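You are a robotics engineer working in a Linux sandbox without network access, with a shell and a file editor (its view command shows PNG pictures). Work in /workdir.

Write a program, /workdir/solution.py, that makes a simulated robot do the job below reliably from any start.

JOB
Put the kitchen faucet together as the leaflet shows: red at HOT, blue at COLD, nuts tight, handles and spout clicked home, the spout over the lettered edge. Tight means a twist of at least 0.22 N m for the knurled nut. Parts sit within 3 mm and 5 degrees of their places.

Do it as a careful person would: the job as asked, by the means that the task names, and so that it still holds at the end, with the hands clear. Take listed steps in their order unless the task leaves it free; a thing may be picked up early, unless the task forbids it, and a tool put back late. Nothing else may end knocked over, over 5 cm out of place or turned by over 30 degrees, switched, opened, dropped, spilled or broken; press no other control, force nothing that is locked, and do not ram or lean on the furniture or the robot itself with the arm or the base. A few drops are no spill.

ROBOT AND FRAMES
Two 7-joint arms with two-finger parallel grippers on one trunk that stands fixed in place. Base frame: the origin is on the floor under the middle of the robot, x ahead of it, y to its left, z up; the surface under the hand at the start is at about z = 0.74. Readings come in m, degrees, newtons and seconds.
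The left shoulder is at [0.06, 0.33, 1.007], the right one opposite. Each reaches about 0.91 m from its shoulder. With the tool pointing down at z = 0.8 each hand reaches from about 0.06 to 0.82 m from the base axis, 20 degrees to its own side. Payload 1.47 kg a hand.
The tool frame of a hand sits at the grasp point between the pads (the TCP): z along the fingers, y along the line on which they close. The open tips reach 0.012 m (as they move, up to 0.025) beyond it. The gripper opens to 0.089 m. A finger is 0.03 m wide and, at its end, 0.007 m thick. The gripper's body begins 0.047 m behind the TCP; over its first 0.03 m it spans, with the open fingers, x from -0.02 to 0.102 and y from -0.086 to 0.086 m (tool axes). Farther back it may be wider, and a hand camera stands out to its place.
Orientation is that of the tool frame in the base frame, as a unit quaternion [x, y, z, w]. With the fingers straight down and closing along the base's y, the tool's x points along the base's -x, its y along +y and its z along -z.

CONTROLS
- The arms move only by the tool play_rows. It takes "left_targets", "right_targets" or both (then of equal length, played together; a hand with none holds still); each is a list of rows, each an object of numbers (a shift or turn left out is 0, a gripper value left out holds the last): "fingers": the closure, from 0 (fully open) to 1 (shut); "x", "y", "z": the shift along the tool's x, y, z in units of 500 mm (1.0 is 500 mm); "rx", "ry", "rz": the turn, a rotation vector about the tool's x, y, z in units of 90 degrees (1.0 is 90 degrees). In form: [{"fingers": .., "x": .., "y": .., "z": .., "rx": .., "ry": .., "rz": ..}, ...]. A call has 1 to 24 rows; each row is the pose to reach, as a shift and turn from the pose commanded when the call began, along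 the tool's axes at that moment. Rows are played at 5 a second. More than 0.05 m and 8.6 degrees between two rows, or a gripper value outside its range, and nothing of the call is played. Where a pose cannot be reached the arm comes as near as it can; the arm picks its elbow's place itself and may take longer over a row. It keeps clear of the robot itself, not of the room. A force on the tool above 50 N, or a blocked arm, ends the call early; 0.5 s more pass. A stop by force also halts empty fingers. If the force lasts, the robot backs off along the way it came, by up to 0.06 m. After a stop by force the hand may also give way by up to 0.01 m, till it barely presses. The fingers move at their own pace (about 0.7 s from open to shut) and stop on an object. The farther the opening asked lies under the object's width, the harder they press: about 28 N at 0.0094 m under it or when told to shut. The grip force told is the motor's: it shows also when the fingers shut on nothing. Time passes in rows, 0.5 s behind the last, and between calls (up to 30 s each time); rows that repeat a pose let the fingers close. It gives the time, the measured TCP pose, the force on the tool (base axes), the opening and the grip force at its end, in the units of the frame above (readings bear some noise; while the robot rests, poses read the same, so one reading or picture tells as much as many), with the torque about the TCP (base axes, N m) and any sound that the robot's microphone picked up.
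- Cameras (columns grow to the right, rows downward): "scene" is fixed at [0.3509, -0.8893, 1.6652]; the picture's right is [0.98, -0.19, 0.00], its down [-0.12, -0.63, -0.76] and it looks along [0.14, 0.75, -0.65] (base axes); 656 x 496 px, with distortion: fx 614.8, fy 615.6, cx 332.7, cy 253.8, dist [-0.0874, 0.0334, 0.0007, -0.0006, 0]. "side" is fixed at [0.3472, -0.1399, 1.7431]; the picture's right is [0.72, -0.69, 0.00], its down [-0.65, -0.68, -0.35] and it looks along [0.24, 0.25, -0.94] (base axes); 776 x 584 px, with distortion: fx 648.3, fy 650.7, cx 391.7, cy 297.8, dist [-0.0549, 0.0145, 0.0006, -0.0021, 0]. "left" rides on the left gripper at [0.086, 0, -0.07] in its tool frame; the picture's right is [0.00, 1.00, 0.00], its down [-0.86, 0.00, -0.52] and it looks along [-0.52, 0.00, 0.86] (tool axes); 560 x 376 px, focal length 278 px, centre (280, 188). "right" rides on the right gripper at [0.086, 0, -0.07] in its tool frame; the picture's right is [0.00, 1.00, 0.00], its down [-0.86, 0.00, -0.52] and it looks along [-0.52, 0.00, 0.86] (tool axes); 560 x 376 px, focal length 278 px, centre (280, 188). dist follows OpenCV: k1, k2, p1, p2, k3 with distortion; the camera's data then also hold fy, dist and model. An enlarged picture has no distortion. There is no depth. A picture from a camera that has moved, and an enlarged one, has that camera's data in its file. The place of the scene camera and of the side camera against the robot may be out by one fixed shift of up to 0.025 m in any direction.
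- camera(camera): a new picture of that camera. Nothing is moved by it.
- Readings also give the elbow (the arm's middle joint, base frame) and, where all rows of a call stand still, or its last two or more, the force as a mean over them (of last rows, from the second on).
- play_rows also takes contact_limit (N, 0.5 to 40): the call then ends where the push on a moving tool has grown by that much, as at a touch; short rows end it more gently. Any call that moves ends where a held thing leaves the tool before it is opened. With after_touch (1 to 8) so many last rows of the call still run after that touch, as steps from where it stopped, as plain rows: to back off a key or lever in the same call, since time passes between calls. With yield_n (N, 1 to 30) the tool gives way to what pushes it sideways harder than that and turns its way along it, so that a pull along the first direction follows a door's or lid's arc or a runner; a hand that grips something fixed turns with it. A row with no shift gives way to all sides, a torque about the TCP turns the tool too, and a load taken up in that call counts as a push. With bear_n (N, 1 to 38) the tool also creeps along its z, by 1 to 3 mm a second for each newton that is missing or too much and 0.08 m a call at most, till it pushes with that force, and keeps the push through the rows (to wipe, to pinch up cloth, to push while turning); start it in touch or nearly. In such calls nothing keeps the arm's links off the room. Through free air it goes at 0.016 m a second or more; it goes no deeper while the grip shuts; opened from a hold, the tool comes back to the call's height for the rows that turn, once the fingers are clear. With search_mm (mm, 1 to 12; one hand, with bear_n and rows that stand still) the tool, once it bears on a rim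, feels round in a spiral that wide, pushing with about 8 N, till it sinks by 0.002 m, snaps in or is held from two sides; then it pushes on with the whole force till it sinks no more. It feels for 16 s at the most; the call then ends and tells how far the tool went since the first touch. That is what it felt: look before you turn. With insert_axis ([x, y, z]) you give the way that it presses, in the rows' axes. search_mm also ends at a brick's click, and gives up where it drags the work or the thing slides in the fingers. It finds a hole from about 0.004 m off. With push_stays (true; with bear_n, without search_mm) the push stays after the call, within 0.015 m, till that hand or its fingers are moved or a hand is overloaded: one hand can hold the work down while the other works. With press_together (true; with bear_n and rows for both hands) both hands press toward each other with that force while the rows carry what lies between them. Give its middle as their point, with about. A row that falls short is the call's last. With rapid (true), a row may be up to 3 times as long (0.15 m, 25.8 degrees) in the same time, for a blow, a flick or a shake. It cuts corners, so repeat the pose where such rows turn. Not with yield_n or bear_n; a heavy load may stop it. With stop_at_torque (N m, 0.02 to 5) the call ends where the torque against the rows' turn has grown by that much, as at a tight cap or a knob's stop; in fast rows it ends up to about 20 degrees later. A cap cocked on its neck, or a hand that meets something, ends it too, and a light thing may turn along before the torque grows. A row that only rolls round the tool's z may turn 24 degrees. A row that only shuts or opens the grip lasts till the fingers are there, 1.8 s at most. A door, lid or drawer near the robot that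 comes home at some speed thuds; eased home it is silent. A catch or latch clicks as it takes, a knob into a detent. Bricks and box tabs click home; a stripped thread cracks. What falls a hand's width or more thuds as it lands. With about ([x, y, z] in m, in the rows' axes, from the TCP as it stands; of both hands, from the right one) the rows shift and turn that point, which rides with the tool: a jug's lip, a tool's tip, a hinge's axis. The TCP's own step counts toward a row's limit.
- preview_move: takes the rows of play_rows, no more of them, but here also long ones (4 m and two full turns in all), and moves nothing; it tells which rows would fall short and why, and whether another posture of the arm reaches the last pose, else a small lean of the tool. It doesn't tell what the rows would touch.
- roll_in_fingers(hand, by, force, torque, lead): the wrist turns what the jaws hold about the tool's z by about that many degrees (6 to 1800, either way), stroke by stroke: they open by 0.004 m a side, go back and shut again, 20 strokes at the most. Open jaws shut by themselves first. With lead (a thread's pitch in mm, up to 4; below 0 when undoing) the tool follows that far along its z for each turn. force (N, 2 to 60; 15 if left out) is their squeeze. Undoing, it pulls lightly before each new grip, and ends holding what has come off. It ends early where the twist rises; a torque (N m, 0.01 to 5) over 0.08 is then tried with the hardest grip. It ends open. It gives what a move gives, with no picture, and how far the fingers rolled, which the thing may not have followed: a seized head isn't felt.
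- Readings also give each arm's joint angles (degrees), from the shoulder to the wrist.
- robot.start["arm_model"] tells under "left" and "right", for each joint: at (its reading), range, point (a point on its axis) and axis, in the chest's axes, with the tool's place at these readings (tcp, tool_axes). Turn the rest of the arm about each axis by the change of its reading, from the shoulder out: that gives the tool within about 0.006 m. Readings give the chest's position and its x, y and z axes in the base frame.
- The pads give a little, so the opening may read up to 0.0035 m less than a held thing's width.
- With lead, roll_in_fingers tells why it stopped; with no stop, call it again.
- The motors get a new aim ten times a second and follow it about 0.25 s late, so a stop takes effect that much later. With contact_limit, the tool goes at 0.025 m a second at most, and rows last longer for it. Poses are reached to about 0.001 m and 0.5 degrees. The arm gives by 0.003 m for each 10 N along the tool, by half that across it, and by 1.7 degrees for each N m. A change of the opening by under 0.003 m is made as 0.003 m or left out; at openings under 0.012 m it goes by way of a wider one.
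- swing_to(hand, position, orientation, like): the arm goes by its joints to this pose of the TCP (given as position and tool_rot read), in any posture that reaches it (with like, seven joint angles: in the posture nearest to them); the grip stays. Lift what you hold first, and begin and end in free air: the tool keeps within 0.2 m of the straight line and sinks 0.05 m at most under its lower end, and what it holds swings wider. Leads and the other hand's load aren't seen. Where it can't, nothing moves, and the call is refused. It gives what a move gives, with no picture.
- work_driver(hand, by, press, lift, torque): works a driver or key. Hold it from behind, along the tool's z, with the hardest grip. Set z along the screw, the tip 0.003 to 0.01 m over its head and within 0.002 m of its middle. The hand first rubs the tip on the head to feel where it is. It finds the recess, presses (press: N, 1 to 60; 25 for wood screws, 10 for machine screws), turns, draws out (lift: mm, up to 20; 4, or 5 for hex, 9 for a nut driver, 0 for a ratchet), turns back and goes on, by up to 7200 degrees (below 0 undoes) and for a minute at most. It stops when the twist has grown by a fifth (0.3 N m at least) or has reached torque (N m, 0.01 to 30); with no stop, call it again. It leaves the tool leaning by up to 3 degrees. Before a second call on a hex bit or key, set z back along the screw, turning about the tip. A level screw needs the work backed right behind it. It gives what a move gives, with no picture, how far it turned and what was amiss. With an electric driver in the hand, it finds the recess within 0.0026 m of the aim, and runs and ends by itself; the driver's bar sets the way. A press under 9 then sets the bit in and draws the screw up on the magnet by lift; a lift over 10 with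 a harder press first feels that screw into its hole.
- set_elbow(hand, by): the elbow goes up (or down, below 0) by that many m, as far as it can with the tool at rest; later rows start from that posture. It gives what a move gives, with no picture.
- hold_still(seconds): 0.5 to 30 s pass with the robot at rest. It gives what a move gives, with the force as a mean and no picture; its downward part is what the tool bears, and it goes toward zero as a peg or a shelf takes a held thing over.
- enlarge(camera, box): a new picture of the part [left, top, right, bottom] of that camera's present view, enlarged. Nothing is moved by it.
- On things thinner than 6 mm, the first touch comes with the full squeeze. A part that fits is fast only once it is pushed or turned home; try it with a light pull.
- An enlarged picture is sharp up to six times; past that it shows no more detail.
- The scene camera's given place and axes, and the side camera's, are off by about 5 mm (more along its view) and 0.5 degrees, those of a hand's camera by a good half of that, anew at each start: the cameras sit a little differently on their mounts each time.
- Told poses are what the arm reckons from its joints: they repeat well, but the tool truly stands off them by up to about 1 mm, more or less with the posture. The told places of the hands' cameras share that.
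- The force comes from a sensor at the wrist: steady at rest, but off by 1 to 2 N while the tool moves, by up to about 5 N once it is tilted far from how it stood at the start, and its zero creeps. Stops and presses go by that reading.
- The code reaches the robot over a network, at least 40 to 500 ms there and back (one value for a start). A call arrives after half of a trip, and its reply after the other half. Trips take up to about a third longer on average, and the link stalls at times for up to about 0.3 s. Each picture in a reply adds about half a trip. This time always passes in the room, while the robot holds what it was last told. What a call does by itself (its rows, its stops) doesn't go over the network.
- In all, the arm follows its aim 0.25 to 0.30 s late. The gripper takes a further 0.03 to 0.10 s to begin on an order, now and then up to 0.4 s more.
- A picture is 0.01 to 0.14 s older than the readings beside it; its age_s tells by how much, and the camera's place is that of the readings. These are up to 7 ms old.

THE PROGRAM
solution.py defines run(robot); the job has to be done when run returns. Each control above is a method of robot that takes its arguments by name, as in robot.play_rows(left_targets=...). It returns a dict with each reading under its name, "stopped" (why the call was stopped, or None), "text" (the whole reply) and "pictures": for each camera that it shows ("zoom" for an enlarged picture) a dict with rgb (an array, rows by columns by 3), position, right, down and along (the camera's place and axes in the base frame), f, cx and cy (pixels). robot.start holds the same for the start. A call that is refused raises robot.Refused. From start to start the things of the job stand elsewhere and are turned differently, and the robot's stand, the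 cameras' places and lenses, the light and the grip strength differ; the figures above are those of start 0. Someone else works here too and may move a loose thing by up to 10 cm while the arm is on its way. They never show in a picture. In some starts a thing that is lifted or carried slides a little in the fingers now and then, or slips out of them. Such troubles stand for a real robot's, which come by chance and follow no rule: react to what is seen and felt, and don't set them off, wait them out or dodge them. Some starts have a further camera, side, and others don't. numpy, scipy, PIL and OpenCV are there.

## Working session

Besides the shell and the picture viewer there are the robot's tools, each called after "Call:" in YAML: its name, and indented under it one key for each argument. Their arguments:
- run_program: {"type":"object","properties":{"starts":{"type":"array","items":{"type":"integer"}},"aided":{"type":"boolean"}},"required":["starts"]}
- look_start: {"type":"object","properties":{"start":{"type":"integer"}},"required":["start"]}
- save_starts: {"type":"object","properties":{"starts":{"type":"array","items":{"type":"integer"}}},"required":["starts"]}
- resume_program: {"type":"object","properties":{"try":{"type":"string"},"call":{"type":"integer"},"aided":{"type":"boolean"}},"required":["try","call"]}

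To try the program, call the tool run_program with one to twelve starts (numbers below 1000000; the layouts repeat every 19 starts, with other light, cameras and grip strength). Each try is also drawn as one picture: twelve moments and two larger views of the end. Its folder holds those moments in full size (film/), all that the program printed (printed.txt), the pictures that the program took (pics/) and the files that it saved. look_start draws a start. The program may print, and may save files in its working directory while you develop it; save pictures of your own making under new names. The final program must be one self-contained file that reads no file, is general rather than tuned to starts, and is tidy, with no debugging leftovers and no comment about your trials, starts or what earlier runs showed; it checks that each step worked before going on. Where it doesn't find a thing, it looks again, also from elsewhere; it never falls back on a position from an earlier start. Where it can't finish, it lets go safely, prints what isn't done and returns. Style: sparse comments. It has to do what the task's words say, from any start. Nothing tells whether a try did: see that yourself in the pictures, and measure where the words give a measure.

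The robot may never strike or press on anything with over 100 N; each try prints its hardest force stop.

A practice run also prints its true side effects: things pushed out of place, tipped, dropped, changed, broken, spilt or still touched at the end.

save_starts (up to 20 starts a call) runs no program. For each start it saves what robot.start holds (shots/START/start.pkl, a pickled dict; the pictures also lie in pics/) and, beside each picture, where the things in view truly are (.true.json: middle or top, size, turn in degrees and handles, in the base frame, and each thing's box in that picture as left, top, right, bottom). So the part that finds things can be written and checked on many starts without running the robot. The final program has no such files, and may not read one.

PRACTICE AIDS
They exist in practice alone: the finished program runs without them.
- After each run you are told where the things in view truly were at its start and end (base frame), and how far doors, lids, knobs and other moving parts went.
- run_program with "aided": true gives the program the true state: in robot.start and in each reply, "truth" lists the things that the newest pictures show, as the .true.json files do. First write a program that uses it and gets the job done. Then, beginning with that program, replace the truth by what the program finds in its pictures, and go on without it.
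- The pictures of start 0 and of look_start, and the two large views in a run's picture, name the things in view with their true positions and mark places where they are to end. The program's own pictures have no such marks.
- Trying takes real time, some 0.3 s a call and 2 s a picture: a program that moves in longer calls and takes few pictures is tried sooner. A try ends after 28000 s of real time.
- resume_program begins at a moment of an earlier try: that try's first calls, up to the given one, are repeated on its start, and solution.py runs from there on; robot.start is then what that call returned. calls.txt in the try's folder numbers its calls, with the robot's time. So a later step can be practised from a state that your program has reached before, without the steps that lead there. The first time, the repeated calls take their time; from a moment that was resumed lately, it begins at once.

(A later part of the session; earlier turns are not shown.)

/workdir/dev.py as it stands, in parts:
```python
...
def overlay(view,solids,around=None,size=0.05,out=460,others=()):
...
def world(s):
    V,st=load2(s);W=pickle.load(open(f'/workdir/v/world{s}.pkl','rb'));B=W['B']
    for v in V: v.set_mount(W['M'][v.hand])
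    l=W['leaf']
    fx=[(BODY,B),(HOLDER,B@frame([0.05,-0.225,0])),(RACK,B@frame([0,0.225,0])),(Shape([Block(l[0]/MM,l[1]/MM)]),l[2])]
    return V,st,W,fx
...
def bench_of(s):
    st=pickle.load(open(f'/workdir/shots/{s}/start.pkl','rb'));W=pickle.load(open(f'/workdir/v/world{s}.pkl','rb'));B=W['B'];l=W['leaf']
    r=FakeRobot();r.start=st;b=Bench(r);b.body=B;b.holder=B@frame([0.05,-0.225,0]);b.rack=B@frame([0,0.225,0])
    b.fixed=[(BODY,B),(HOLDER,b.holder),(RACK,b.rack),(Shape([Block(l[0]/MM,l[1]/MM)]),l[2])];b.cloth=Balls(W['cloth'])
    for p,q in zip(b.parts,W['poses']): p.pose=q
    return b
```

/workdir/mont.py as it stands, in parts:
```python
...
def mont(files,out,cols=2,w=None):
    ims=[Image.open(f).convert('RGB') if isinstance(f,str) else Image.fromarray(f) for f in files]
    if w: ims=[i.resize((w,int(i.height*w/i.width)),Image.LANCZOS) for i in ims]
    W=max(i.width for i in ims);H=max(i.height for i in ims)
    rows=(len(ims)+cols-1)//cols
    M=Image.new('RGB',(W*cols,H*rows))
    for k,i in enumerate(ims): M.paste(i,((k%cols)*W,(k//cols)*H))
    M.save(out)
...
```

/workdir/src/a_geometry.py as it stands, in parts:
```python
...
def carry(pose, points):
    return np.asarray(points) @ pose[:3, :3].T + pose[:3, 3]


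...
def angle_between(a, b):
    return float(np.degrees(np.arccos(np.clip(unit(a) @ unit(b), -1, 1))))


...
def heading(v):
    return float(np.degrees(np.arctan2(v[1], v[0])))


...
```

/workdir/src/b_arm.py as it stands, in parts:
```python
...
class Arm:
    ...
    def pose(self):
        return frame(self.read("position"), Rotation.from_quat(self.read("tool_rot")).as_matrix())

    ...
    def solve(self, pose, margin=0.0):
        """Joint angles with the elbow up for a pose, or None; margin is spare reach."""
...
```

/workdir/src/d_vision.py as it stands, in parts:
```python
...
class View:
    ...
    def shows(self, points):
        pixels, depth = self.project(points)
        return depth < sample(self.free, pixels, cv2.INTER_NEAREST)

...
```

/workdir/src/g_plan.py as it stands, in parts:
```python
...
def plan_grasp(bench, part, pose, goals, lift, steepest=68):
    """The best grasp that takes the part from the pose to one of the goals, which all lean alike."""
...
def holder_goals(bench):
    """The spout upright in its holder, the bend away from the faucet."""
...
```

```bash
cd /workdir; cat src/e_parts.py src/f_bench.py
```

```text
# ---------------------------------------------------------------- parts

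ROUND = range(0, 360, 15)


class Part:
    """A loose part and where it is, if that is known.

    Its seat is given in the body's frame. It comes straight down from `lift` above, turned by one
    of `turns`, and slides freely to `tight` above. A grip is the two ends of a line of contact,
    the width there, the turns of the jaws about that line and a cost. Leans are the ways in which
    it may lie after a fall.
    """

    def __init__(self, name, shape, seat, lift, tight, turns, grips, leans=(), colour=None):
        self.name, self.shape, self.turns, self.grips, self.colour = name, shape, turns, grips, colour
        self.seat, self.lift, self.tight = frame(np.array(seat) * MM), lift * MM, tight * MM
        self.leans = [np.eye(3), *leans]
        self.pose, self.done = None, False
        self.failed = []

    @property
    def middle(self):
        return carry(self.pose, self.shape.middle)

    def nearest_turn(self, goal, pose):
        """The goal, turned about its axis as the part's symmetry allows, to lie nearest the pose."""
        if self.turns is ROUND:
            return frame(goal[:3, 3], aligning(pose[:3, 2], goal[:3, 2]) @ pose[:3, :3])
        return min((goal @ spun(EZ * angle) for angle in self.turns), key=lambda each: gap(each, pose)[1])


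def make_parts():
    """The parts in the order in which they go on."""
    sides = (("hot", SPAN, RED), ("cold", -SPAN, BLUE))
    flipped, sideways = turn(EX * 180), turn(EX * 90)
    plate_grips = [((0, y - 20, 8), (0, y + 20, 8), 54, (0, 180), abs(y) / 40) for y in range(-50, 51, 25)]
    stem_grips = [((0, 0, 33), (0, 0, 55), 10, ROUND, 0), ((0, 0, 8), (0, 0, 27), 20, ROUND, 3)]
    cross_grips = [((0, 0, 21), (0, 0, 29), 43.5, range(45, 360, 90), 0),
                   ((0, 0, 21), (0, 0, 29), 56, range(0, 360, 90), 2)]
    tube_grips = [((0, 0, z - 14), (0, 0, z + 14), 18, ROUND, abs(z - 110) / 50) for z in (58, 75, 92, 107, 122)]
    tube_grips += [(on_bend(a - 14), on_bend(a + 14), 19, ROUND, 0.6 + a / 120) for a in range(15, 170, 25)]
    handle_leans = [turn(EX * a) @ turn(EZ * b) for a in (74, 168) for b in range(45, 360, 90)]
    return [
        Part("deck plate", PLATE, (0, 0, SLAB_TOP), 52, 0, (0, 180), plate_grips, [flipped, turn(EY * 90)]),
        *(Part(f"{side} cartridge", cartridge_shape(colour), (0, y, 62), 38, 24, ROUND, stem_grips,
               [turn(EX * 81.6)], colour) for side, y, colour in sides),
        *(Part(f"{side} nut", NUT, (0, y, 77), 49, 6, ROUND, [((0, 0, 2), (0, 0, 18), 42, ROUND, 0)],
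               [flipped, sideways]) for side, y, _ in sides),
        *(Part(f"{side} handle", handle_shape(colour), (0, y, 100), 27, 1, range(0, 360, 90), cross_grips,
               handle_leans, colour) for side, y, colour in sides),
        Part("collar", COLLAR, (0, 0, 66), 34, 0, ROUND, [((0, 0, 3), (0, 0, 22), 40.8, ROUND, 0)], [sideways]),
        Part("spout", SPOUT, (0, 0, 62), 38, 1, (0,), tube_grips)]


# ---------------------------------------------------------------- finding

SURE = 0.11


def resting(shape, rotation, place):
    """The pose with that rotation whose lowest point lies at the height of the place."""
    middle = rotation @ shape.middle
    return frame(place - [middle[0], middle[1], (shape.skin @ rotation[2]).min()], rotation)


def find_body(views, low, high):
    evidence = Evidence(views, low, high, 0.008)
    proposals = each_with_each(yaws(range(0, 360, 6)), floor_grid(low, high, 0.012))
    return evidence.search(BODY, *proposals, (6, 6, 0, 0, 0, 3), 1)[0]


def find_leaflet(points, solids):
    """The leaning plane on which most of the unexplained features lie, as a solid."""
    points = points[(points[:, 2] > TABLE + 0.01) & (distance_to(solids, points) > 0.01)]
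    best = points[:0]
    for _ in range(300 if len(points) > 40 else 0):
        a, b, c = RANDOM.choice(points, 3, replace=False)
        normal = unit(np.cross(b - a, c - a))
        close = points[abs((points - a) @ normal) < 2 * MM]
        if 0 < abs(normal[2]) < 0.9 and len(close) > len(best):
            best = close
    if len(best) < 40:
        return []
    centre = best.mean(0)
    normal = np.linalg.svd(best - centre, full_matrices=False)[2][2]
    normal *= np.sign(normal[2])
    across = unit(np.cross(EZ, normal))
    up = np.cross(normal, across)
    pose = frame(centre - up * (centre[2] - TABLE) / up[2], np.stack([across, up, normal], axis=1))
    left, right = np.percentile((best - centre) @ across, [0.5, 99.5]) / MM
    return [(Shape([Block((left - 35, 0, -150), (right + 35, 330, 4))]), pose)]


def find_cloth(views, low, high):
    """Wide things of a colour that is not wood's, as balls on the table."""
    cells = floor_grid(low, high, 0.015) + 0.02 * EZ
    seen, coloured = np.zeros((2, len(cells)))
    for view in views:
        mask = coloured_areas(view)[1]
        seen += view.shows(cells)
        coloured += view.shows(cells) * sample(mask, view.project(cells)[0] / 4, cv2.INTER_NEAREST)
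    cells = cells[(seen > 1) & (coloured > 0.75 * seen)]
    return Balls(np.c_[cells, np.full(len(cells), 0.018)])


def propose_spout(evidence):
    """Poses that start from the brass plug, then poses that start from the bend."""
    rotations = Rotation.random(30000, 0).as_matrix()
    for spot in evidence.brass_spots(4):
        yield from evidence.search(SPOUT, rotations, spot - rotations @ (0.014 * EZ), (4,) * 6, 3)
    places, directions = evidence.strands(15000)
    places, directions = np.vstack([places, places]), np.vstack([directions, -directions])
    across = unit(np.cross(directions, EZ + 0.01 * EX))
    bases = np.stack([directions, across, np.cross(directions, across)], axis=2)
    rotations = np.concatenate([bases @ turn(EX * angle) for angle in ROUND])
    places = np.tile(places, (len(ROUND), 1)) - rotations @ on_bend(90) * MM
    lowest = (places[:, 2:] + rotations[:, 2] @ np.vstack([0.01 * EZ, SPINE[::4]]).T).min(1) - TABLE
    likely = (lowest > -0.015) & (lowest < 0.08)
    yield from evidence.search(SPOUT, rotations[likely], places[likely], (5, 5, 5, 6, 6, 6), 10)


def propose(part, evidence, fallen):
    """Poses worth a closer fit: upright on the table, or any that a fall may have left."""
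    shape, long = part.shape, part.shape is PLATE
    spins = yaws(range(0, 180, 4) if long else (0,) if part.turns is ROUND else (0, 30, 60))
    floor = floor_grid(evidence.low, evidence.places[-1], 0.006 if long else 0.003)
    floor = floor[evidence.busy[evidence.cell(floor + shape.middle)[0]] > (0.01 if long else 0.03)]
    poses = evidence.search(shape, *each_with_each(spins, floor), (2, 4 if long else 2, 0, 0, 0, 2 if long else 10), 5)
    if fallen:
        count = 400000
        rests = np.array([resting(shape, lean, np.zeros(3)) for lean in part.leans])
        rests = rests[RANDOM.integers(len(rests), size=count)]
        raised = RANDOM.random((count, 1)) < 0.5
        angles = np.c_[RANDOM.normal(size=(count, 2)) * 10 * raised, RANDOM.uniform(0, 360, count)]
        spins = Rotation.from_euler("xyz", angles, degrees=True).as_matrix()
        places = RANDOM.choice(floor, count) + raised * RANDOM.uniform(0, 0.1, (count, 1)) * EZ
        places += np.einsum("nij,nj->ni", spins, rests[:, :3, 3])
        poses += evidence.search(shape, spins @ rests[:, :3, :3], places, (2, 2, 2, 6, 6, 6), 10)
    return poses


def fit_spout(pose, views, others):
    """A free fit from several starts, as a tube's edges repeat."""
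    best = fit(SPOUT, pose, views, spreads=(5, 4, 3, *FINE), others=others)
    if best[1] > 0.07:
        for step in (*np.eye(3), *-np.eye(3)):
            other = fit(SPOUT, best[0] @ frame(step * 8 * MM), views, spreads=(4, 3, *FINE), others=others)
            best = max(best, other, key=lambda each: each[1])
    return best


def find_spout(views, low, high, solids):
    for pose in propose_spout(Evidence(views, low, (*high[:2], TABLE + 0.27), 0.007, solids)):
        pose, support = fit_spout(pose, views, solids)
        if support > SURE + 0.04:
            return pose
    return None


def find_parts(parts, views, low, high, solids, fallen=False):
    """Gives each of the parts the pose that the pictures support best, if there is one."""
    small, solids, found = [part for part in parts if part.shape is not SPOUT], list(solids), []
    if small:
        evidence = Evidence(views, low, (*high[:2], TABLE + (0.15 if fallen else 0.06)), 0.003, solids)
    for part in small:
        for pose in propose(part, evidence, fallen):
            pose, support = fit(part.shape, pose, views, LYING if pose[2, 2] > 0.99999 else LOOSE, others=solids)
            if support > SURE and has_colour(part, pose, views):
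                found.append((support, part, pose))
    for support, part, pose in sorted(found, key=lambda entry: -entry[0]):
        sunk = distance_to(solids, carry(pose, part.shape.skin)) < -1.5 * MM
        taken = any(np.linalg.norm(carry(pose, part.shape.middle) - carry(at, shape.middle)) < 0.012
                    for shape, at in solids if shape is not SPOUT)
        if part.pose is None and sunk.mean() < 0.1 and not taken:
            part.pose = pose
            solids.append((part.shape, pose))
    for part in parts:
        if part not in small:
            part.pose = find_spout(views, low, high, solids)


def has_colour(part, pose, views):
    if part.colour is None or pose[2, 2] < 0.5 and part.turns is not ROUND:
        return True
    shares = tint(part.shape, pose, views)
    return shares[part.colour] > max(0.15, 2 * shares[1 - part.colour])


# ---------------------------------------------------------------- the bench

# The camera's place from the middle of the work (ahead, outward, up) with the hand's yaw and pitch.
SURVEY = [(-0.14, 0.22, 0.33, 18, -3), (-0.22, 0.04, 0.35, 25, -8), (-0.06, 0.05, 0.35, 105, -12),
          (0.06, 0.12, 0.34, 165, -22), (0.06, 0.28, 0.30, 220, -18), (-0.08, 0.34, 0.32, 285, 0)]
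WORKSPACE = np.array([0.35, -0.45, TABLE]), np.array([0.95, 0.45, TABLE + 0.1])


def room(balls, solids, table=True):
    """The least clearance of the balls; it is exact up to 0.02 m."""
    clear = (distance_to(solids, balls[:, :3], balls[:, 3] + 0.02) - balls[:, 3]).min()
    return min(clear, (balls[:, 2] - balls[:, 3]).min() - TABLE) if table else clear


def skin_balls(shape, pose):
    points = carry(pose, shape.skin[::max(1, len(shape.skin) // 200)])
    return np.c_[points, np.zeros(len(points))]


class Bench:
    """The two arms and what is known of the table: where things are and how to get round them."""

    def __init__(self, robot):
        self.robot, self.readings = robot, dict(robot.start)
        self.arms = [Arm(robot, self.readings, name) for name in SIDES]
        self.parts = make_parts()
        self.body = self.holder = self.rack = None
        self.fixed, self.cloth = [], Balls(np.zeros((0, 4)))

    def other(self, arm):
        return self.arms[arm is self.arms[0]]

    def solids(self, *without):
        return self.fixed + [(part.shape, part.pose) for part in self.parts
                             if part.pose is not None and part not in without]

    def obstacles(self, *without):
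        return self.solids(*without) + [(self.cloth, np.eye(4))]

    def route(self, arm, goal, width, load):
        """Postures to go through, as low as a clear way allows. The load is a part and its place in the hand."""
        start, end = arm.read("joint angles"), arm.solve(goal)
        if end is None:
            raise Trouble(f"the {arm.name} hand cannot reach where it should go")
        obstacles = self.obstacles(*load[:1]) + [(Balls(self.other(arm).balls()), np.eye(4))]

        def clearance(joints):
            pose = arm.forward(joints)[0]
            balls = [hand_balls(pose, width), arm.link_balls(joints)]
            if load:
                balls.append(skin_balls(load[0].shape, pose @ load[1]))
            return room(np.vstack(balls), obstacles), pose[:3, 3]

        ends = [clearance(start), clearance(end)]

        def is_clear(joints):
            clear, place = clearance(joints)
            return clear > min(0.014, *(at - 0.003 + 0.15 * np.linalg.norm(place - there) for at, there in ends))

        def ways():
            yield []
            for rise in (0, 0.03, 0.06, 0.1, 0.15):
                height = max(arm.aim[2, 3], goal[2, 3]) + rise
                above = [arm.solve(arm.within_reach(shifted(pose, (height - pose[2, 3]) * EZ)))
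                         for pose in (arm.aim, goal) if height - pose[2, 3] > 0.005]
                if all(joints is not None for joints in above):
                    yield above
            for _ in range(60):
                above = [arm.solve(arm.within_reach(shifted(backed(pose, RANDOM.uniform(0, 0.08)),
                                                            RANDOM.uniform((-0.08, -0.04, 0), (0.02, 0.04, 0.15)))))
                         for pose in (arm.aim, goal)]
                if all(joints is not None for joints in above):
                    middle = np.mean(above, axis=0) + RANDOM.normal(size=7) * (12, 12, 0, 12, 12, 12, 0)
                    yield [above[0], middle, above[1]]

        for way in ways():
            way = [start, *way, end]
            if all(is_clear(joints) for a, b in zip(way, way[1:]) for joints in arm.sweep(a, b, 0.015)):
                return way
        raise Trouble(f"no clear way for the {arm.name} hand")

    def travel(self, arm, goal, width=None, load=()):
        """Goes through free air; the jaws go to the width on the way, if one is given."""
        way = self.route(arm, goal, max(arm.width, width or 0), load)
        for a, b in zip(way, way[1:]):
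            stopped = arm.follow([arm.forward(joints)[0] for joints in arm.sweep(a, b, 0.03 if load else 0.04)], width)
            if stopped:
                raise Trouble(f"the {arm.name} hand was stopped: {stopped}")
        arm.settle()
        if gap(arm.pose, goal)[0] > 0.008 or gap(arm.pose, goal)[1] > 3:
            raise Trouble(f"the {arm.name} hand fell short")

    def parked(self, arm):
        return frame((0.3, arm.side * 0.47, 1.05), hand_axes(arm.side * 120))

    def park(self, arm):
        if gap(arm.pose, self.parked(arm))[0] > 0.02:
            self.travel(arm, self.parked(arm), 0)

    def view(self, arm, picture):
        view = View(picture, arm.name, arm.mount)
        view.hide(np.vstack([hand_balls(arm.pose, arm.width), self.other(arm).balls()]))
        return view

    def enlarged(self, arm, left, top, scale):
        box = [float(value) for value in (left, top, left + 560 * scale, top + 376 * scale)]
        return arm.call("enlarge", camera=arm.name, box=box)["pictures"]["zoom"]

    def look_wide(self, arm):
        """The hand camera's whole view at twice its size."""
        tiles = [[self.enlarged(arm, left, top, 0.5) for left in (0, 280)] for top in (0, 188)]
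        rgb = np.vstack([np.hstack([tile["rgb"] for tile in row]) for row in tiles])
        return self.view(arm, {**tiles[0][0], "rgb": rgb})

    def look_at(self, arm, point, radius):
        x, y, depth = carry(inverse(arm.pose @ CAMERA), point)
        scale = float(np.clip(278 * radius / max(depth, 0.01) / 188, 1 / 6, 1))
        corner = 278 * np.array([x, y]) / max(depth, 0.01) + np.array([280, 188]) * (1 - scale)
        return self.view(arm, self.enlarged(arm, *np.clip(corner, 0, np.array([560, 376]) * (1 - scale)), scale))

    def take_vantage(self, arm, point, seen_from, *looked_at, slant=45):
        """Brings a camera where it sees the point well, from another side than before."""
        obstacles = [(Balls(self.other(arm).balls()), np.eye(4))]
        in_way, obstacles = self.obstacles(*looked_at) + obstacles, self.obstacles() + obstacles
        options = []
        for yaw, off, distance in product(range(0, 360, 15), (-25, -12, 0, 12), (0.2, 0.27, 0.35, 0.45)):
            rotation = hand_axes(yaw, slant + off - 22)
            eye = point - distance * hand_axes(yaw, slant + off)[:, 2]
            alike = max([abs(unit(eye - point) @ unit(other - point)) for other in seen_from], default=0)
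            pose = frame(eye - rotation @ CAMERA[:3, 3], rotation)
            options.append((3 * alike ** 2 + 4 * distance + abs(off) / 40 + gap(pose, arm.pose)[0], pose, eye))
        tries = 0
        for _, pose, eye in sorted(options, key=lambda option: option[0]):
            joints = arm.solve(pose, 0.01)
            sight = np.array(chain(point + 0.04 * unit(eye - point), eye, 0.012, 16))
            if joints is None or room(sight, in_way, False) < 0:
                continue
            if room(np.vstack([hand_balls(pose, 0), arm.link_balls(joints)]) + (0, 0, 0, 0.025), obstacles) > 0.015:
                try:
                    return self.travel(arm, pose, 0)
                except Trouble:
                    tries += 1
                    if tries == 3:
                        break
        raise Trouble(f"the {arm.name} camera has no place to look from")

    def inspect(self, point, radius, count, *looked_at, slant=35):
        """Pictures of a place from several sides, taken by the nearer hand."""
        arm = min(self.arms, key=lambda arm: np.linalg.norm(arm.shoulder - point))
        self.park(self.other(arm))
        views = []
        for _ in range(count):
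            self.take_vantage(arm, point, [view.eye for view in views], *looked_at, slant=slant)
            views.append(self.look_at(arm, point, radius) if radius < 0.12 else self.look_wide(arm))
        return views

    def overlook(self, centre):
        views = []
        for arm in self.arms:
            self.park(self.other(arm))
            for ahead, outward, up, yaw, pitch in SURVEY:
                eye = np.array([centre[0] + ahead, centre[1] + arm.side * outward, TABLE + up])
                rotation = hand_axes(heading(eye - arm.shoulder) + arm.side * yaw, pitch)
                try:
                    self.travel(arm, arm.within_reach(frame(eye - rotation @ CAMERA[:3, 3], rotation)), 0)
                except Trouble:
                    continue
                views.append(self.look_wide(arm))
        return views

    def region(self):
        centre = self.body[:3, 3]
        return np.array([WORKSPACE[0][0], centre[1] - 0.44, TABLE]), centre + (0.27, 0.44, 0)

    def survey(self):
        """Finds the body, calibrates the hand cameras on the way, and then finds everything else."""
        centre = find_body([self.view(arm, self.readings["pictures"][arm.name]) for arm in self.arms],
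                           *WORKSPACE)[:3, 3]
        for arm in self.arms:
            arm.swing(self.parked(arm))
        for _ in range(3):
            views = self.overlook(np.clip(centre, (0.55, -0.25, 0), (0.75, 0.25, 1)))
            mounts, points = calibrate(views)
            for view in views:
                view.set_mount(mounts[view.hand])
            body, support = fit(BODY, find_body(views, *WORKSPACE), views, LYING, (5, 4, 3, *FINE))
            if support > SURE and np.linalg.norm(body[:3, 3] - centre) < 0.08:
                break
            centre = body[:3, 3] if support > SURE else RANDOM.uniform(*WORKSPACE)
        if support < SURE:
            raise Trouble("the faucet body was not found")
        mounts = refit_mounts(mounts, body, views)
        for each in self.arms:
            each.mount = mounts[each.name]
        for view in views:
            view.set_mount(mounts[view.hand])
        self.body = fit(BODY, body, views, LYING)[0]
        self.holder, self.rack = (fit(shape, self.body @ frame(at), views, LYING, (4, 3, *FINE))[0]
                                  for shape, at in ((HOLDER, (0.05, -0.225, 0)), (RACK, (0, 0.225, 0))))
        self.fixed = [(BODY, self.body), (HOLDER, self.holder), (RACK, self.rack)]
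        self.fixed += find_leaflet(points, self.fixed)
        low, high = self.region()
        self.cloth = find_cloth(views, low, high)
        find_parts(self.parts, views, low, high, self.fixed)

    def find(self, part, near=None):
        """Looks for a part where it was last, and then all over the table."""
        part.pose = None
        if near is not None:
            near = np.array([near[0], near[1], TABLE + 0.03])
            views = self.inspect(near, 0.2, 4, slant=25)
            span = 0.16 + np.linalg.norm(part.shape.high - part.shape.low) / 2
            find_parts([part], views, near - (span, span, 0.03), near + span, self.solids(), fallen=True)
        for shift in (0, 0.06):
            if part.pose is None:
                views = self.overlook(self.body[:3, 3] + RANDOM.uniform(-shift, shift, 3))
                find_parts([part], views, *self.region(), self.solids(), fallen=True)
        if part.pose is None:
            raise Hopeless(f"the {part.name} is nowhere to be seen")

    def register(self, view, landmark, *without):
        """Shifts a view so that it shows a fixture where that is known to be."""
        shape, pose = landmark
        others = [solid for solid in self.solids(*without) if solid[0] is not shape]
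        seen, support = fit(shape, pose, [view], (3, 3, 0, 0, 0, 0), others=others, axes=view.pose[:3, :3])
        if support > 0.07 and gap(seen, pose)[0] < 0.005:
            view.set_mount(inverse(view.told) @ shifted(view.pose, pose[:3, 3] - seen[:3, 3]))
        return view
```

```bash
cd /workdir; cat src/g_plan.py; cat dev.py; cat t18.py; cat par.sh; cat xlib.py; cat loader.py; cat t14.py
```

```text
# ---------------------------------------------------------------- grasps

# How much wider than the part the jaws open, the clearance and the spare reach asked, and the cost.
MARGINS = [(0.022, 0.006, 0.012, 0.0), (0.012, 0.003, 0.004, 0.8), (0.007, 0.0012, 0.001, 2.0)]
APPROACH = 0.065

Grasp = namedtuple("Grasp", "arm pinch width opening way_out goal")


def pinches(part):
    """All ways to close the jaws on a part: the hand's poses in its frame, widths and costs."""
    poses, widths, costs = [], [], []
    for a, b, width, turns, cost in part.grips:
        a, b = np.array(a) * MM, np.array(b) * MM
        line = np.linspace(-0.5, 0.5, 12)[:, None] * np.linalg.norm(b - a) * EZ
        spins = np.array([frame((a + b) / 2, aligning(EZ, b - a) @ turn(EZ * (angle - 90))) for angle in turns])
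        for tilt, depth, aside in product((-8, 8, *range(0, 360, 15)), (2, 5, 8, 11, 15), (0, -8, 8)):
            tips = spun(EY * (180 + tilt)) @ frame((aside * MM, 0, depth * MM))
            x, _, z = carry(inverse(tips), line).T / MM
            contact = np.mean(np.clip(-z / 7, 0, 1) * np.clip((15.5 - abs(x)) / 3, 0, 1))
            if contact > 0.28:
                poses.append(spins @ backed(tips, tip_reach(width * MM)))
                widths += [width * MM] * len(spins)
                costs += [cost + 1.5 * (1 - contact) + abs(aside) / 25 + depth / 100] * len(spins)
    return np.concatenate(poses), np.array(widths), np.array(costs)


def ways_out(shape, pose, solids):
    """Level shifts after which a part can be lifted straight up, the shortest first."""
    before = np.minimum(distance_to(solids, carry(pose, shape.skin)), MM)
    shifts = [np.zeros(3)] + [turn(EZ * angle) @ EX * length * MM
                              for length in (6, 12, 20, 30, 45) for angle in range(0, 360, 30)]
    for shift in shifts:
        steps = [*np.linspace(0, shift, 6)[1:], *(shift + EZ * rise * MM for rise in (3, 6, 10, 15, 22, 30, 40, 55))]
        if all((distance_to(solids, carry(shifted(pose, step), shape.skin)) > before - 1.5 * MM).all()
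               for step in steps):
            yield shift


def plan_grasp(bench, part, pose, goals, lift, steepest=68):
    """The best grasp that takes the part from the pose to one of the goals, which all lean alike."""
    obstacles = bench.obstacles(part)
    way_out = next(ways_out(part.shape, pose, bench.solids(part)), np.zeros(3))
    poses, widths, costs = pinches(part)
    tilts = np.degrees(np.arccos(np.clip([-poses[:, :3, 2] @ at[2, :3] for at in (pose, goals[0])], -1, 1)))
    costs = costs + ((tilts / 35) ** 2).sum(0)
    for failed in part.failed:
        costs += 1.5 * (np.linalg.norm(poses[:, :3, 3] - failed[:3, 3], axis=1) < 0.02) * (
            np.einsum("nij,ij->n", poses[:, :3, :3], failed[:3, :3]) > 2.7)
    hands = pose @ poses
    tips = hands[:, 2, 3] + hands[:, 2, 2] * [tip_reach(width) for width in widths] - TABLE
    tips -= 0.0155 * abs(hands[:, 2, 0]) + (widths / 2 + 0.01) * abs(hands[:, 2, 1])
    usable = np.flatnonzero((tilts.max(0) < steepest) & (tips > 2.4 * MM))
    options = sorted((costs[k] + margin[3] + 0.6 * np.linalg.norm(hands[k, :3, 3] - arm.shoulder), k, m, a)
                     for k in usable for m, margin in enumerate(MARGINS) for a, arm in enumerate(bench.arms)
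                     if np.linalg.norm(hands[k, :3, 3] - 0.247 * hands[k, :3, 2] - arm.shoulder) < 0.725)

    @lru_cache(maxsize=None)
    def pick_room(k, m):
        closed = hand_balls(hands[k], widths[k] + 0.004)
        if room(closed, [(part.shape, pose)], False) < 0.5 * MM or room(closed, []) < 1.5 * MM:
            return -1
        opened = [hand_balls(backed(hands[k], by), widths[k] + MARGINS[m][0]) for by in (0, 0.02, 0.04, APPROACH)]
        clear = min(room(closed, obstacles, False), room(opened[0], obstacles, False))
        if clear < MARGINS[m][1] or room(np.vstack(opened), [(part.shape, pose)], False) < MM:
            return -1
        lifted = [hand_balls(shifted(hands[k], way_out + rise * EZ), widths[k]) for rise in (0, 0.02, 0.04)]
        return min(clear, room(np.vstack(opened[1:] + lifted), obstacles, False))

    def reaches(arm, stops, spare, width):
        postures = []
        for stop in stops:
            postures.append(arm.solve(stop, spare))
            if postures[-1] is None:
                return False
        return np.ptp(postures, axis=0).max() < 45 and room(arm.link_balls(postures[0]), obstacles) > 0.015

    @lru_cache(maxsize=None)
    def can_place(rounded, width, m, a):
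        hand = np.array(rounded).reshape(4, 4)
        if not reaches(bench.arms[a], (hand, shifted(hand, lift * EZ), backed(hand, 0.04)), MARGINS[m][2], width):
            return False
        balls = [hand_balls(shifted(hand, rise * EZ), width) for rise in (0, lift / 2, lift)]
        balls += [hand_balls(backed(hand, by), width + MARGINS[m][0]) for by in (0, 0.02, 0.04)]
        return room(np.vstack(balls), obstacles) > MARGINS[m][1] / 4 + MM

    for _, k, m, a in options[:15000]:
        arm, hand = bench.arms[a], hands[k]
        stops = (hand, backed(hand, APPROACH), shifted(hand, way_out + 0.04 * EZ))
        if pick_room(k, m) < MARGINS[m][1] or not reaches(arm, stops, MARGINS[m][2], widths[k]):
            continue
        for goal in sorted(goals, key=lambda goal: gap(goal, pose)[1]) if len(part.turns) > 1 else goals:
            if can_place(tuple((goal @ poses[k]).round(5).ravel()), widths[k], m, a):
                return Grasp(arm, poses[k], widths[k], min(widths[k] + MARGINS[m][0], OPEN), way_out, goal)
    return None


def turned(goal, turns):
    return [goal @ spun(EZ * angle) for angle in turns]


def holder_goals(bench):
    """The spout upright in its holder, the bend away from the faucet."""
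    upright = frame(bench.holder[:3, 3], bench.body[:3, :3])
    goals = turned(upright, sorted(range(0, 181, 15), key=lambda angle: abs(angle - 70)))
    others = [solid for solid in bench.obstacles(bench.parts[-1]) if solid[0] is not HOLDER]
    return [goal for goal in goals if room(skin_balls(SPOUT, goal), others, False) > 0.012]


import os
os.environ["OMP_NUM_THREADS"]=os.environ["OPENBLAS_NUM_THREADS"]="1"
import glob,pickle,time,json,sys
for f in sorted(glob.glob('/workdir/src/*.py')): exec(compile(open(f).read(),f,'exec'))
from mont import mont
np.set_printoptions(precision=4,suppress=True,linewidth=160)
def overlay(view,solids,around=None,size=0.05,out=460,others=()):
    if around is None: im=view.rgb.copy(); k=1;o=np.zeros(2)
    else:
        uv,d=view.project(np.array(around)); h=size*view.f/d; k=out/2/h; o=uv-h
        im=cv2.warpAffine(view.rgb,np.array([[k,0,-k*o[0]],[0,k,-k*o[1]]]),(out,out),flags=cv2.INTER_CUBIC)
    for sh,pose in solids:
        e=place_edges(pose,sh.edges);P=view.contour(e);s=in_sight(view,P,list(solids)+list(others))
        for u in (view.project(P[s])[0]-o)*k: cv2.circle(im,tuple(np.round(u*16).astype(int)),16,(0,255,0),-1,cv2.LINE_AA,4)
    return im
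def fingers0(pose,w):
    return [carry(pose,Block((-18,s*(w/2/MM-2),-45),(18,s*(w/2/MM+22),tip_reach(w)/MM+2)).corners) for s in(1,-1)]
def old_views():
    L=pickle.load(open('/workdir/runs/004_start0/log.pkl','rb'));cal=pickle.load(open('/workdir/cal0.pkl','rb'))
    V={}
    for i,l in enumerate(L):
        if l['cam'] in cal:
            x=cal[l['cam']];v=View(l['pic'],l['cam'],frame(x[:3]*MM,turn(x[3:])));v.tag=l['tag'];v.cam=l['cam'];v.hide(hand_balls(frame(*l['pose']),OPEN));V[i]=v
    return V
def load(s):
    f=glob.glob(f'/workdir/runs/00[567]_start{s}/log.pkl')[0]
    D=pickle.load(open(f,'rb'));V=[]
    for l in D['log']:
        v=View(l['pic'],l['cam']);v.cam=l['cam'];v.tcp=l['pose'];v.hide(hand_balls(l['pose'],l['width']));V.append(v)
    return V,D['start']
import copy
def fit_dims(make,dims,groups,spreads=(1.5,1,0.7,0.5,0.4),fixed=(),free=LOOSE,perview=False,rounds=1):
    """groups: list of (pose, views). returns dims, poses"""
    dims={k:v+1e-3*np.sin(i+1) for i,(k,v) in enumerate(dims.items())}
    keys=[k for k in dims if k not in fixed]
    poses=[g[0] for g in groups]
    for sp in list(spreads)+[spreads[-1]]*rounds:
        sh=make(**dims); E0=sh.edges
        dE=[]
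        for k in keys:
            e=make(**{**dims,k:dims[k]+1e-5}).edges; dE.append((e-E0)/1e-5)
        dE=np.array(dE); W=[]
        for i,(p0,vs) in enumerate(groups):
            poses[i],s=fit(sh,poses[i],vs,free,(sp,))
            for v in vs:
                pv=fit(sh,poses[i],[v],(9,9,9,0,0,0),(max(sp,0.8),sp))[0] if perview else poses[i]
                if gap(pv,poses[i])[0]>0.003: pv=poses[i]
                w=copy.copy(v); w.pose=inverse(pv)@v.pose; w.eye=w.pose[:3,3]; W.append(w)
        def build(x,_):
            T=frame(x[len(keys):]*MM)
            return place_edges(T,E0+np.tensordot(x[:len(keys)],dE,1))
        x,s=fit_edges(build,[3]*(len(keys)+3),W,lambda x,_:[(sh,np.eye(4))],(sp,))
        for k,d in zip(keys,x): dims[k]+=d
        poses=[p@frame(x[len(keys):]*MM) for p in poses]
    print({k:round(float(v),2) for k,v in dims.items()},round(s,3))
    return make(**dims),poses
cv2.setNumThreads(1)
def loadc(s):
    C={**pickle.load(open('/workdir/cal2_0.pkl','rb')),**pickle.load(open('/workdir/cal2_10.pkl','rb'))}
    V,st=load(s)
    for v in V: v.set_mount(C[s,v.cam])
    st['pts']=C[s,'pts']
    return V,st,C[s]
def load2(s):
    fs=glob.glob(f'/workdir/runs/023_start{s}/log.pkl')
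    if not fs: return load(s)
    D=pickle.load(open(fs[0],'rb'));V=[]
    for l in D['log']:
        v=View(l['pic'],l['cam']);v.cam=l['cam'];v.tcp=l['pose'];v.hide(hand_balls(l['pose'],0));V.append(v)
    return V,D['start']
def world(s):
    V,st=load2(s);W=pickle.load(open(f'/workdir/v/world{s}.pkl','rb'));B=W['B']
    for v in V: v.set_mount(W['M'][v.hand])
    l=W['leaf']
    fx=[(BODY,B),(HOLDER,B@frame([0.05,-0.225,0])),(RACK,B@frame([0,0.225,0])),(Shape([Block(l[0]/MM,l[1]/MM)]),l[2])]
    return V,st,W,fx
class FakeRobot: pass
def bench_of(s):
    st=pickle.load(open(f'/workdir/shots/{s}/start.pkl','rb'));W=pickle.load(open(f'/workdir/v/world{s}.pkl','rb'));B=W['B'];l=W['leaf']
    r=FakeRobot();r.start=st;b=Bench(r);b.body=B;b.holder=B@frame([0.05,-0.225,0]);b.rack=B@frame([0,0.225,0])
    b.fixed=[(BODY,B),(HOLDER,b.holder),(RACK,b.rack),(Shape([Block(l[0]/MM,l[1]/MM)]),l[2])];b.cloth=Balls(W['cloth'])
    for p,q in zip(b.parts,W['poses']): p.pose=q
    return b
from dev import *
for s in map(int,sys.argv[1:]):
    b=bench_of(s);txt=f'{s}:';t0=time.time()
    for p in [b.parts[-1]]+b.parts:
        first=txt.endswith(':')
        goals=holder_goals(b) if first else turned(b.body@p.seat,p.turns)
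        g=plan_grasp(b,p,p.pose,goals,0.036 if first else p.lift)
        if g is None: txt+=' NONE';p.pose=goals[0];continue
        txt+=' %s%.0f/%.0f+%.0f'%(g.arm.name[0],angle_between((p.pose@g.pinch)[:3,2],-EZ),angle_between((g.goal@g.pinch)[:3,2],-EZ),(g.opening-g.width)/MM)
        if g.way_out.any(): txt+='w%.0f'%(np.linalg.norm(g.way_out)/MM)
        if p.shape in(SPOUT,PLATE): txt+=str(np.round(carry(g.pinch,EZ*0.015)/MM).astype(int).tolist()).replace(' ','')
        if first: txt+='y%.0f'%heading(g.goal[:,0])
        p.pose=g.goal
    print(txt.replace('0/0+22','.'),'%.0fs'%(time.time()-t0),flush=True)
#!/bin/bash
(python $1 0 1 2 3 4 5 6 7 8 9 > o1.txt 2>&1 &  python $1 10 11 12 13 14 15 16 17 18 > o2.txt 2>&1; wait); cat o1.txt o2.txt
np.set_printoptions(precision=4,suppress=True,linewidth=160)
import re,json
LOG=[]
def zoom(a,tag,box=(140,110,420,298)):
    p=a.robot.enlarge(camera=a.name,box=list(box))['pictures']['zoom']
    LOG.append(dict(tag=tag,cam=a.name,pic=p,pose=a.pose,w=a.width));pickle.dump(LOG,open('log.pkl','wb'))
def mosaic(robot,h,k=2):
    W,H=560,376
    img=np.zeros((H*k,W*k,3),np.uint8)
    for j in range(k):
        for i in range(k):
            p=robot.enlarge(camera=h,box=[i*W/k,j*H/k,(i+1)*W/k,(j+1)*H/k])['pictures']['zoom']
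            img[j*H:(j+1)*H,i*W:(i+1)*W]=p['rgb']
            if i==j==0: first=dict(p)
    first['rgb']=img
    return first
def show(a,tag,r=None):
    R=a.readings
    extra={k:v for k,v in (r or {}).items() if not re.match('left_|right_|chest|clock|text|pictures|truth|arm_model',k) and v is not None}
    print(tag,'t',R['clock'],'p',a.pose[:3,3],'F',a.read('force'),'T',a.read('torque'),'w',a.width,'g',a.read('grip_force'),extra)
def truth(robot,cam='scene'):
    r=robot.camera(camera=cam)
    return r['truth']
def setup(robot):
    R=dict(pickle.load(open('/workdir/shots/0/start.pkl','rb')));R.update(robot.start)
    R.update(robot.hold_still(seconds=0.5))
    return [Arm(robot,R,n) for n in SIDES]
def settle(a): a.rest()
def tool(z,x): 
    z=unit(z);x=unit(x-z*(z@x));return np.stack([x,np.cross(z,x),z],1)
def up(p,d): return shifted(p,[0,0,d])
def back(p,d): return p@frame([0,0,-d])
def pick(a,g,w0,tag,h=0.08):
    a.travel(back(g,h),w0);a.rest();zoom(a,tag+' pre',(0,0,560,376))
    r=a.move(back(g,0.03));r=a.move(g,contact_limit=6);a.rest();show(a,tag+' down',r)
    a.grip(0);a.rest();show(a,tag+' grip')
def press(a,n,rows=5,**k):
    ax=a.aim[:3,:3].T@-EZ
    r=a.play([a.aim]*rows,bear_n=n,**({'insert_axis':ax.tolist()} if 'search_mm' in k else {}),**k);show(a,f'press {n} {k}',r);return r
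B=frame([0.649,0.030,0.74])
def T(robot,key): 
    t={(t['name'],*t['centre'],t['yaw'],t['tilt'],*t['foot_top_z']) for c in('side','scene') for t in truth(robot,c) if key in t['name']}
    print(*t,sep='\n')
def show(a,tag,r=None):
    R=a.readings
    extra={k:v for k,v in (r or {}).items() if not re.match('left_|right_|chest|clock|text|pictures|truth|arm_model|stopped in|.* joints allow',k) and v is not None}
    if 'stopped' in extra: extra['stopped']=extra['stopped'].split('; the commanded')[0][8:]
    print(tag,'t',R['clock'],'p',a.pose[:3,3],'F',a.read('force'),'T',a.read('torque'),'w',a.width,'g',a.read('grip_force'),extra or '')
def push(a,zero,limit,step=0.003,stop=None,n=40):
    ref=a.pose
    for k in range(n):
        F=a.read('force')-zero
        ref=shifted(ref,[F[0]*0.0001,F[1]*0.0001,0])
        e=ref[:3,3]-a.pose[:3,3];rot=turn_of(ref[:3,:3]@a.pose[:3,:3].T)
        aim=frame(a.aim[:3,3]+[e[0]*0.8,e[1]*0.8,-step],turn(rot*0.8)@a.aim[:3,:3])
        r=a.play([aim]*3);print('  z',a.pose[2,3],'F',a.read('force')-zero,r['stopped'] or '',r.get('sound',''),[l for l in r['text'].split('\n') if 'click' in l or 'heard' in l])
        if r['stopped'] or a.read('force')[2]-zero[2]>limit: break
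    a.move(a.pose,step=0.01);a.rest();show(a,'relaxed')
def roll(a,**k):
    r=a.call('roll_in_fingers',hand=a.name,**k);a.aim=a.pose;show(a,f'roll {k}',r);return r
def exact(a,g):
    for k in range(3):
        a.rest();d=gap(a.pose,g)
        if d[0]<0.0005 and d[1]<0.3: break
        a.move(a.aim@inverse(a.pose)@g)
def push(a,zero,limit,step=0.003,floor=0,n=40):
    ref=a.pose
    for k in range(n):
        F=a.read('force')-zero
        ref=shifted(ref,[F[0]*0.0001,F[1]*0.0001,0])
        e=ref[:3,3]-a.pose[:3,3];rot=turn_of(ref[:3,:3]@a.pose[:3,:3].T)
        aim=frame(a.aim[:3,3]+[e[0]*0.8,e[1]*0.8,-step],turn(rot*0.8)@a.aim[:3,:3])
        r=a.play([aim]*3);print('  z',a.pose[2,3],'F',a.read('force')-zero,a.read('torque'),r['stopped'] or '',r.get('heard',''))
        if r['stopped'] or a.read('force')[2]-zero[2]>limit or a.pose[2,3]<floor: break
    a.move(a.pose,step=0.01);a.rest();show(a,'relaxed')
import glob,pickle
for f in sorted(glob.glob('/workdir/src/*.py'))+['/workdir/xlib.py','/workdir/exp.py']: exec(compile(open(f).read(),f,'exec'))
from dev import *
for s in map(int,sys.argv[1:]):
    V,st=load2(s);t0=time.time()
    M,pts=calibrate(V)
    for v in V: v.set_mount(M[v.hand])
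    lo,hi=np.array([0.35,-0.45,TABLE]),np.array([0.95,0.45,TABLE+0.1])
    B,su=fit(BODY,find_body(V,lo,hi),V,LYING,(5,4,3,2,1.2))
    M=refit_mounts(M,B,V)
    for v in V: v.set_mount(M[v.hand])
    B,su=fit(BODY,B,V,LYING);t1=time.time()
    fx=[(BODY,B),(HOLDER,B@frame([0.05,-0.225,0])),(RACK,B@frame([0,0.225,0]))]
    fx+=find_leaflet(pts,fx)
    lo,hi=np.array([0.35,B[1,3]-0.42,TABLE]),np.array([B[0,3]+0.25,B[1,3]+0.42,TABLE])
    cloth=find_cloth(V,lo-0.1,hi+0.1)
    P=make_parts();find_parts(P,V,lo,hi,fx)
    txt=f'{s} {len(V)} {su:.2f} {len(fx)} {len(cloth.balls)} y{cloth.balls[:,1].max()-B[1,3]:.3f} |'
    for p in P:
        if p.pose is None: txt+=' MISS '+p.name;continue
        key={'hot handle':'red cap','cold handle':'blue cap','hot nut':'nut','cold nut':'nut','spout':'faucet spout'}.get(p.name,p.name)
        e=min([np.linalg.norm(p.middle-t['centre']) for t in st['truth'] if key in t['name']]+[9])/MM
        txt+=' %.2f(%.1f)'%(getattr(p,'support',0),e)
    print(txt.replace('0.','.'),'t %.0f %.0f'%(t1-t0,time.time()-t1),flush=True)
    pickle.dump(dict(B=B,M=M,leaf=(fx[3][0].low,fx[3][0].high,fx[3][1]),cloth=cloth.balls,poses=[p.pose for p in P]),open(f'v/world{s}.pkl','wb'))
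```

View /workdir/start0/pics/000_side.png

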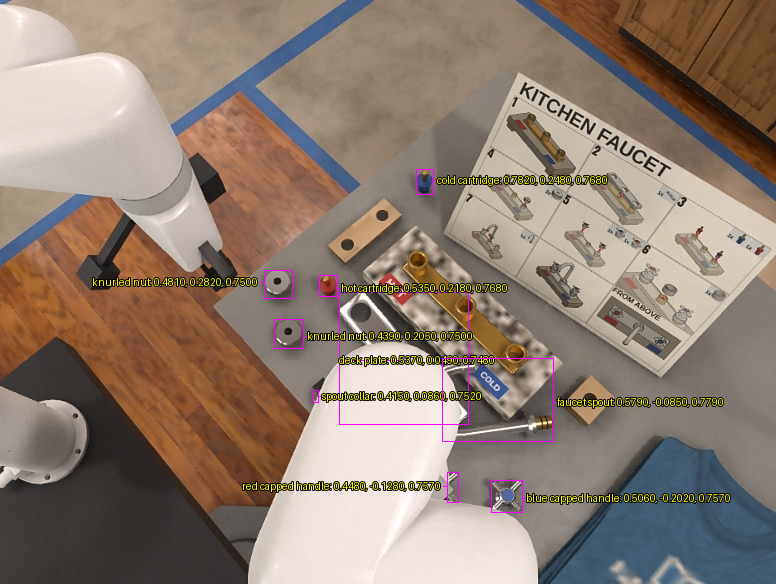

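```bash
cd /workdir; cat > t19.py <<'E'
from dev import *
ims=[]
for s in (1,2):
    V,st,W,fx=world(s);sp=W['poses'][-1]
    print(s,W['B'][:3,3],sp)
    c=carry(sp,SPOUT.middle)
    vs=sorted([v for v in V if v.shows(c[None])[0]],key=lambda v:np.linalg.norm(v.eye-c))[:3]
    for v in vs: ims.append(overlay(v,[(SPOUT,sp)],c,0.16,460))
mont(ims,'v/m.png',3,460)
E
cat mont.py; python t19.py
```

```text
import sys
from PIL import Image
def mont(files,out,cols=2,w=None):
    ims=[Image.open(f).convert('RGB') if isinstance(f,str) else Image.fromarray(f) for f in files]
    if w: ims=[i.resize((w,int(i.height*w/i.width)),Image.LANCZOS) for i in ims]
    W=max(i.width for i in ims);H=max(i.height for i in ims)
    rows=(len(ims)+cols-1)//cols
    M=Image.new('RGB',(W*cols,H*rows))
    for k,i in enumerate(ims): M.paste(i,((k%cols)*W,(k//cols)*H))
    M.save(out)
if __name__=='__main__':
    mont(sys.argv[4:],sys.argv[1],int(sys.argv[2]),int(sys.argv[3]) or None)
1 [ 0.6503 -0.0208  0.74  ] [[ 0.06    0.07    0.9957  0.6494]
 [ 0.9982 -0.0094 -0.0595 -0.1987]
 [ 0.0052  0.9975 -0.0705  0.7621]
 [ 0.      0.      0.      1.    ]]
2 [0.7    0.0307 0.74  ] [[-0.0607  0.0758  0.9953  0.6141]
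 [ 0.9981 -0.0037  0.0612 -0.158 ]
 [ 0.0083  0.9971 -0.0754  0.7618]
 [ 0.      0.      0.      1.    ]]
```

View /workdir/v/m.png

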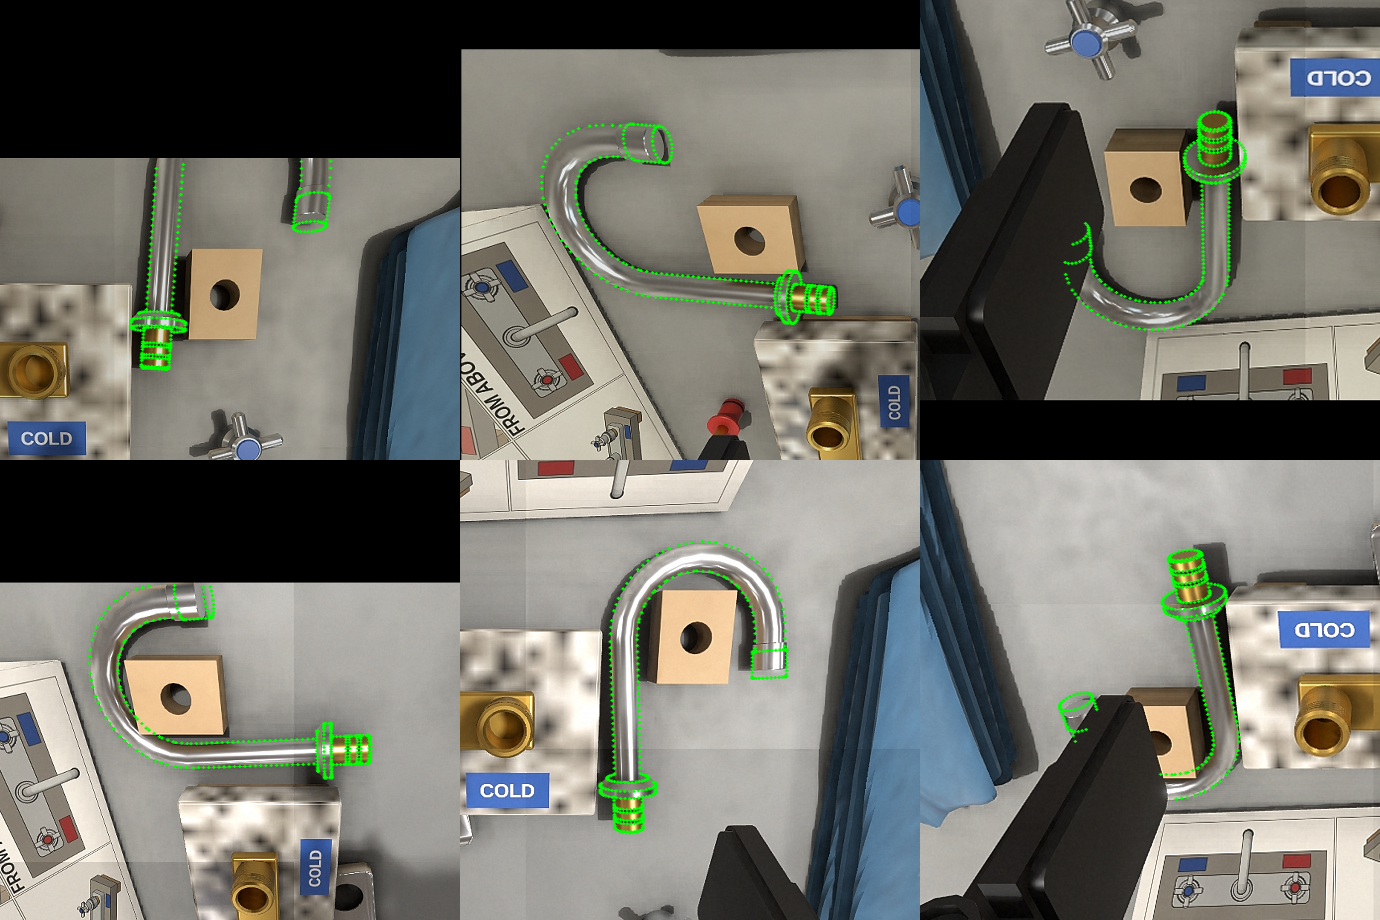

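```bash
cd /workdir; cat > t20.py <<'E'
from dev import *
for s in map(int,sys.argv[1:]):
    b=bench_of(s);p=b.parts[-1];t0=time.time()
    print(b.arms[1].limits.tolist())
    for st in (80,95):
        goals=holder_goals(b)
        g=plan_grasp(b,p,p.pose,goals,0.036,st)
        if g is None: print(s,st,None,time.time()-t0);continue
        print(s,st,g.arm.name,angle_between((p.pose@g.pinch)[:3,2],-EZ),angle_between((g.goal@g.pinch)[:3,2],-EZ),g.opening-g.width,g.way_out,carry(g.pinch,EZ*0.015),heading(g.goal[:,0]),g.arm.solve(g.goal@g.pinch),time.time()-t0)
E
python t20.py 1 2; grep -h "roll" runs/0*/printed.txt | cut -c1-700 | head -8
```

```text
[[-175.0, 175.0], [-116.0, 118.0], [-175.0, 175.0], [-3.0, 181.0], [-175.0, 175.0], [-95.0, 178.0], [-175.0, 175.0]]
1 80 None 0.3865203857421875
1 95 right 15.813595593506404 89.99999999999999 0.012 [0. 0. 0.] [-0.0013  0.0048  0.107 ] 59.86480132445873 [  20.1131   35.2453    0.      124.5514 -143.0565   73.6226  168.0198] 0.9264993667602539
[[-175.0, 175.0], [-116.0, 118.0], [-175.0, 175.0], [-3.0, 181.0], [-175.0, 175.0], [-95.0, 178.0], [-175.0, 175.0]]
2 80 None 0.4682755470275879
2 95 None 1.674609899520874
fingers rolled: 0.0
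roll t 195.8 p [0.6445 0.1363 0.8882] F [-0.8 -0.1 -0.5] T [-0.16 -0.1   0.  ] w 0.0104 g 28.2 {'stopped': ' shut on nothing', 'fingers rolled': 0.0, 'strokes': 0}
roll {'by': 720, 'force': 25, 'torque': 0.3, 'lead': 1.5} t 248.3 p [0.6499 0.1324 0.847 ] F [-0.6 -0.1 -0.4] T [ 0.   -0.08  0.  ] w 0.0632 g 0.0 {'fingers rolled': 720.0, 'strokes': 5}
roll {'by': 720, 'force': 25, 'torque': 0.3, 'lead': 1.5} t 296.0 p [0.651  0.1321 0.8459] F [-0.6 -0.4  0.2] T [ 0.06 -0.09  0.  ] w 0.0632 g 0.0 {'stopped': 't at the wrist rose to the torque asked for', 'fingers rolled': 372.0, 'strokes': 5}
```

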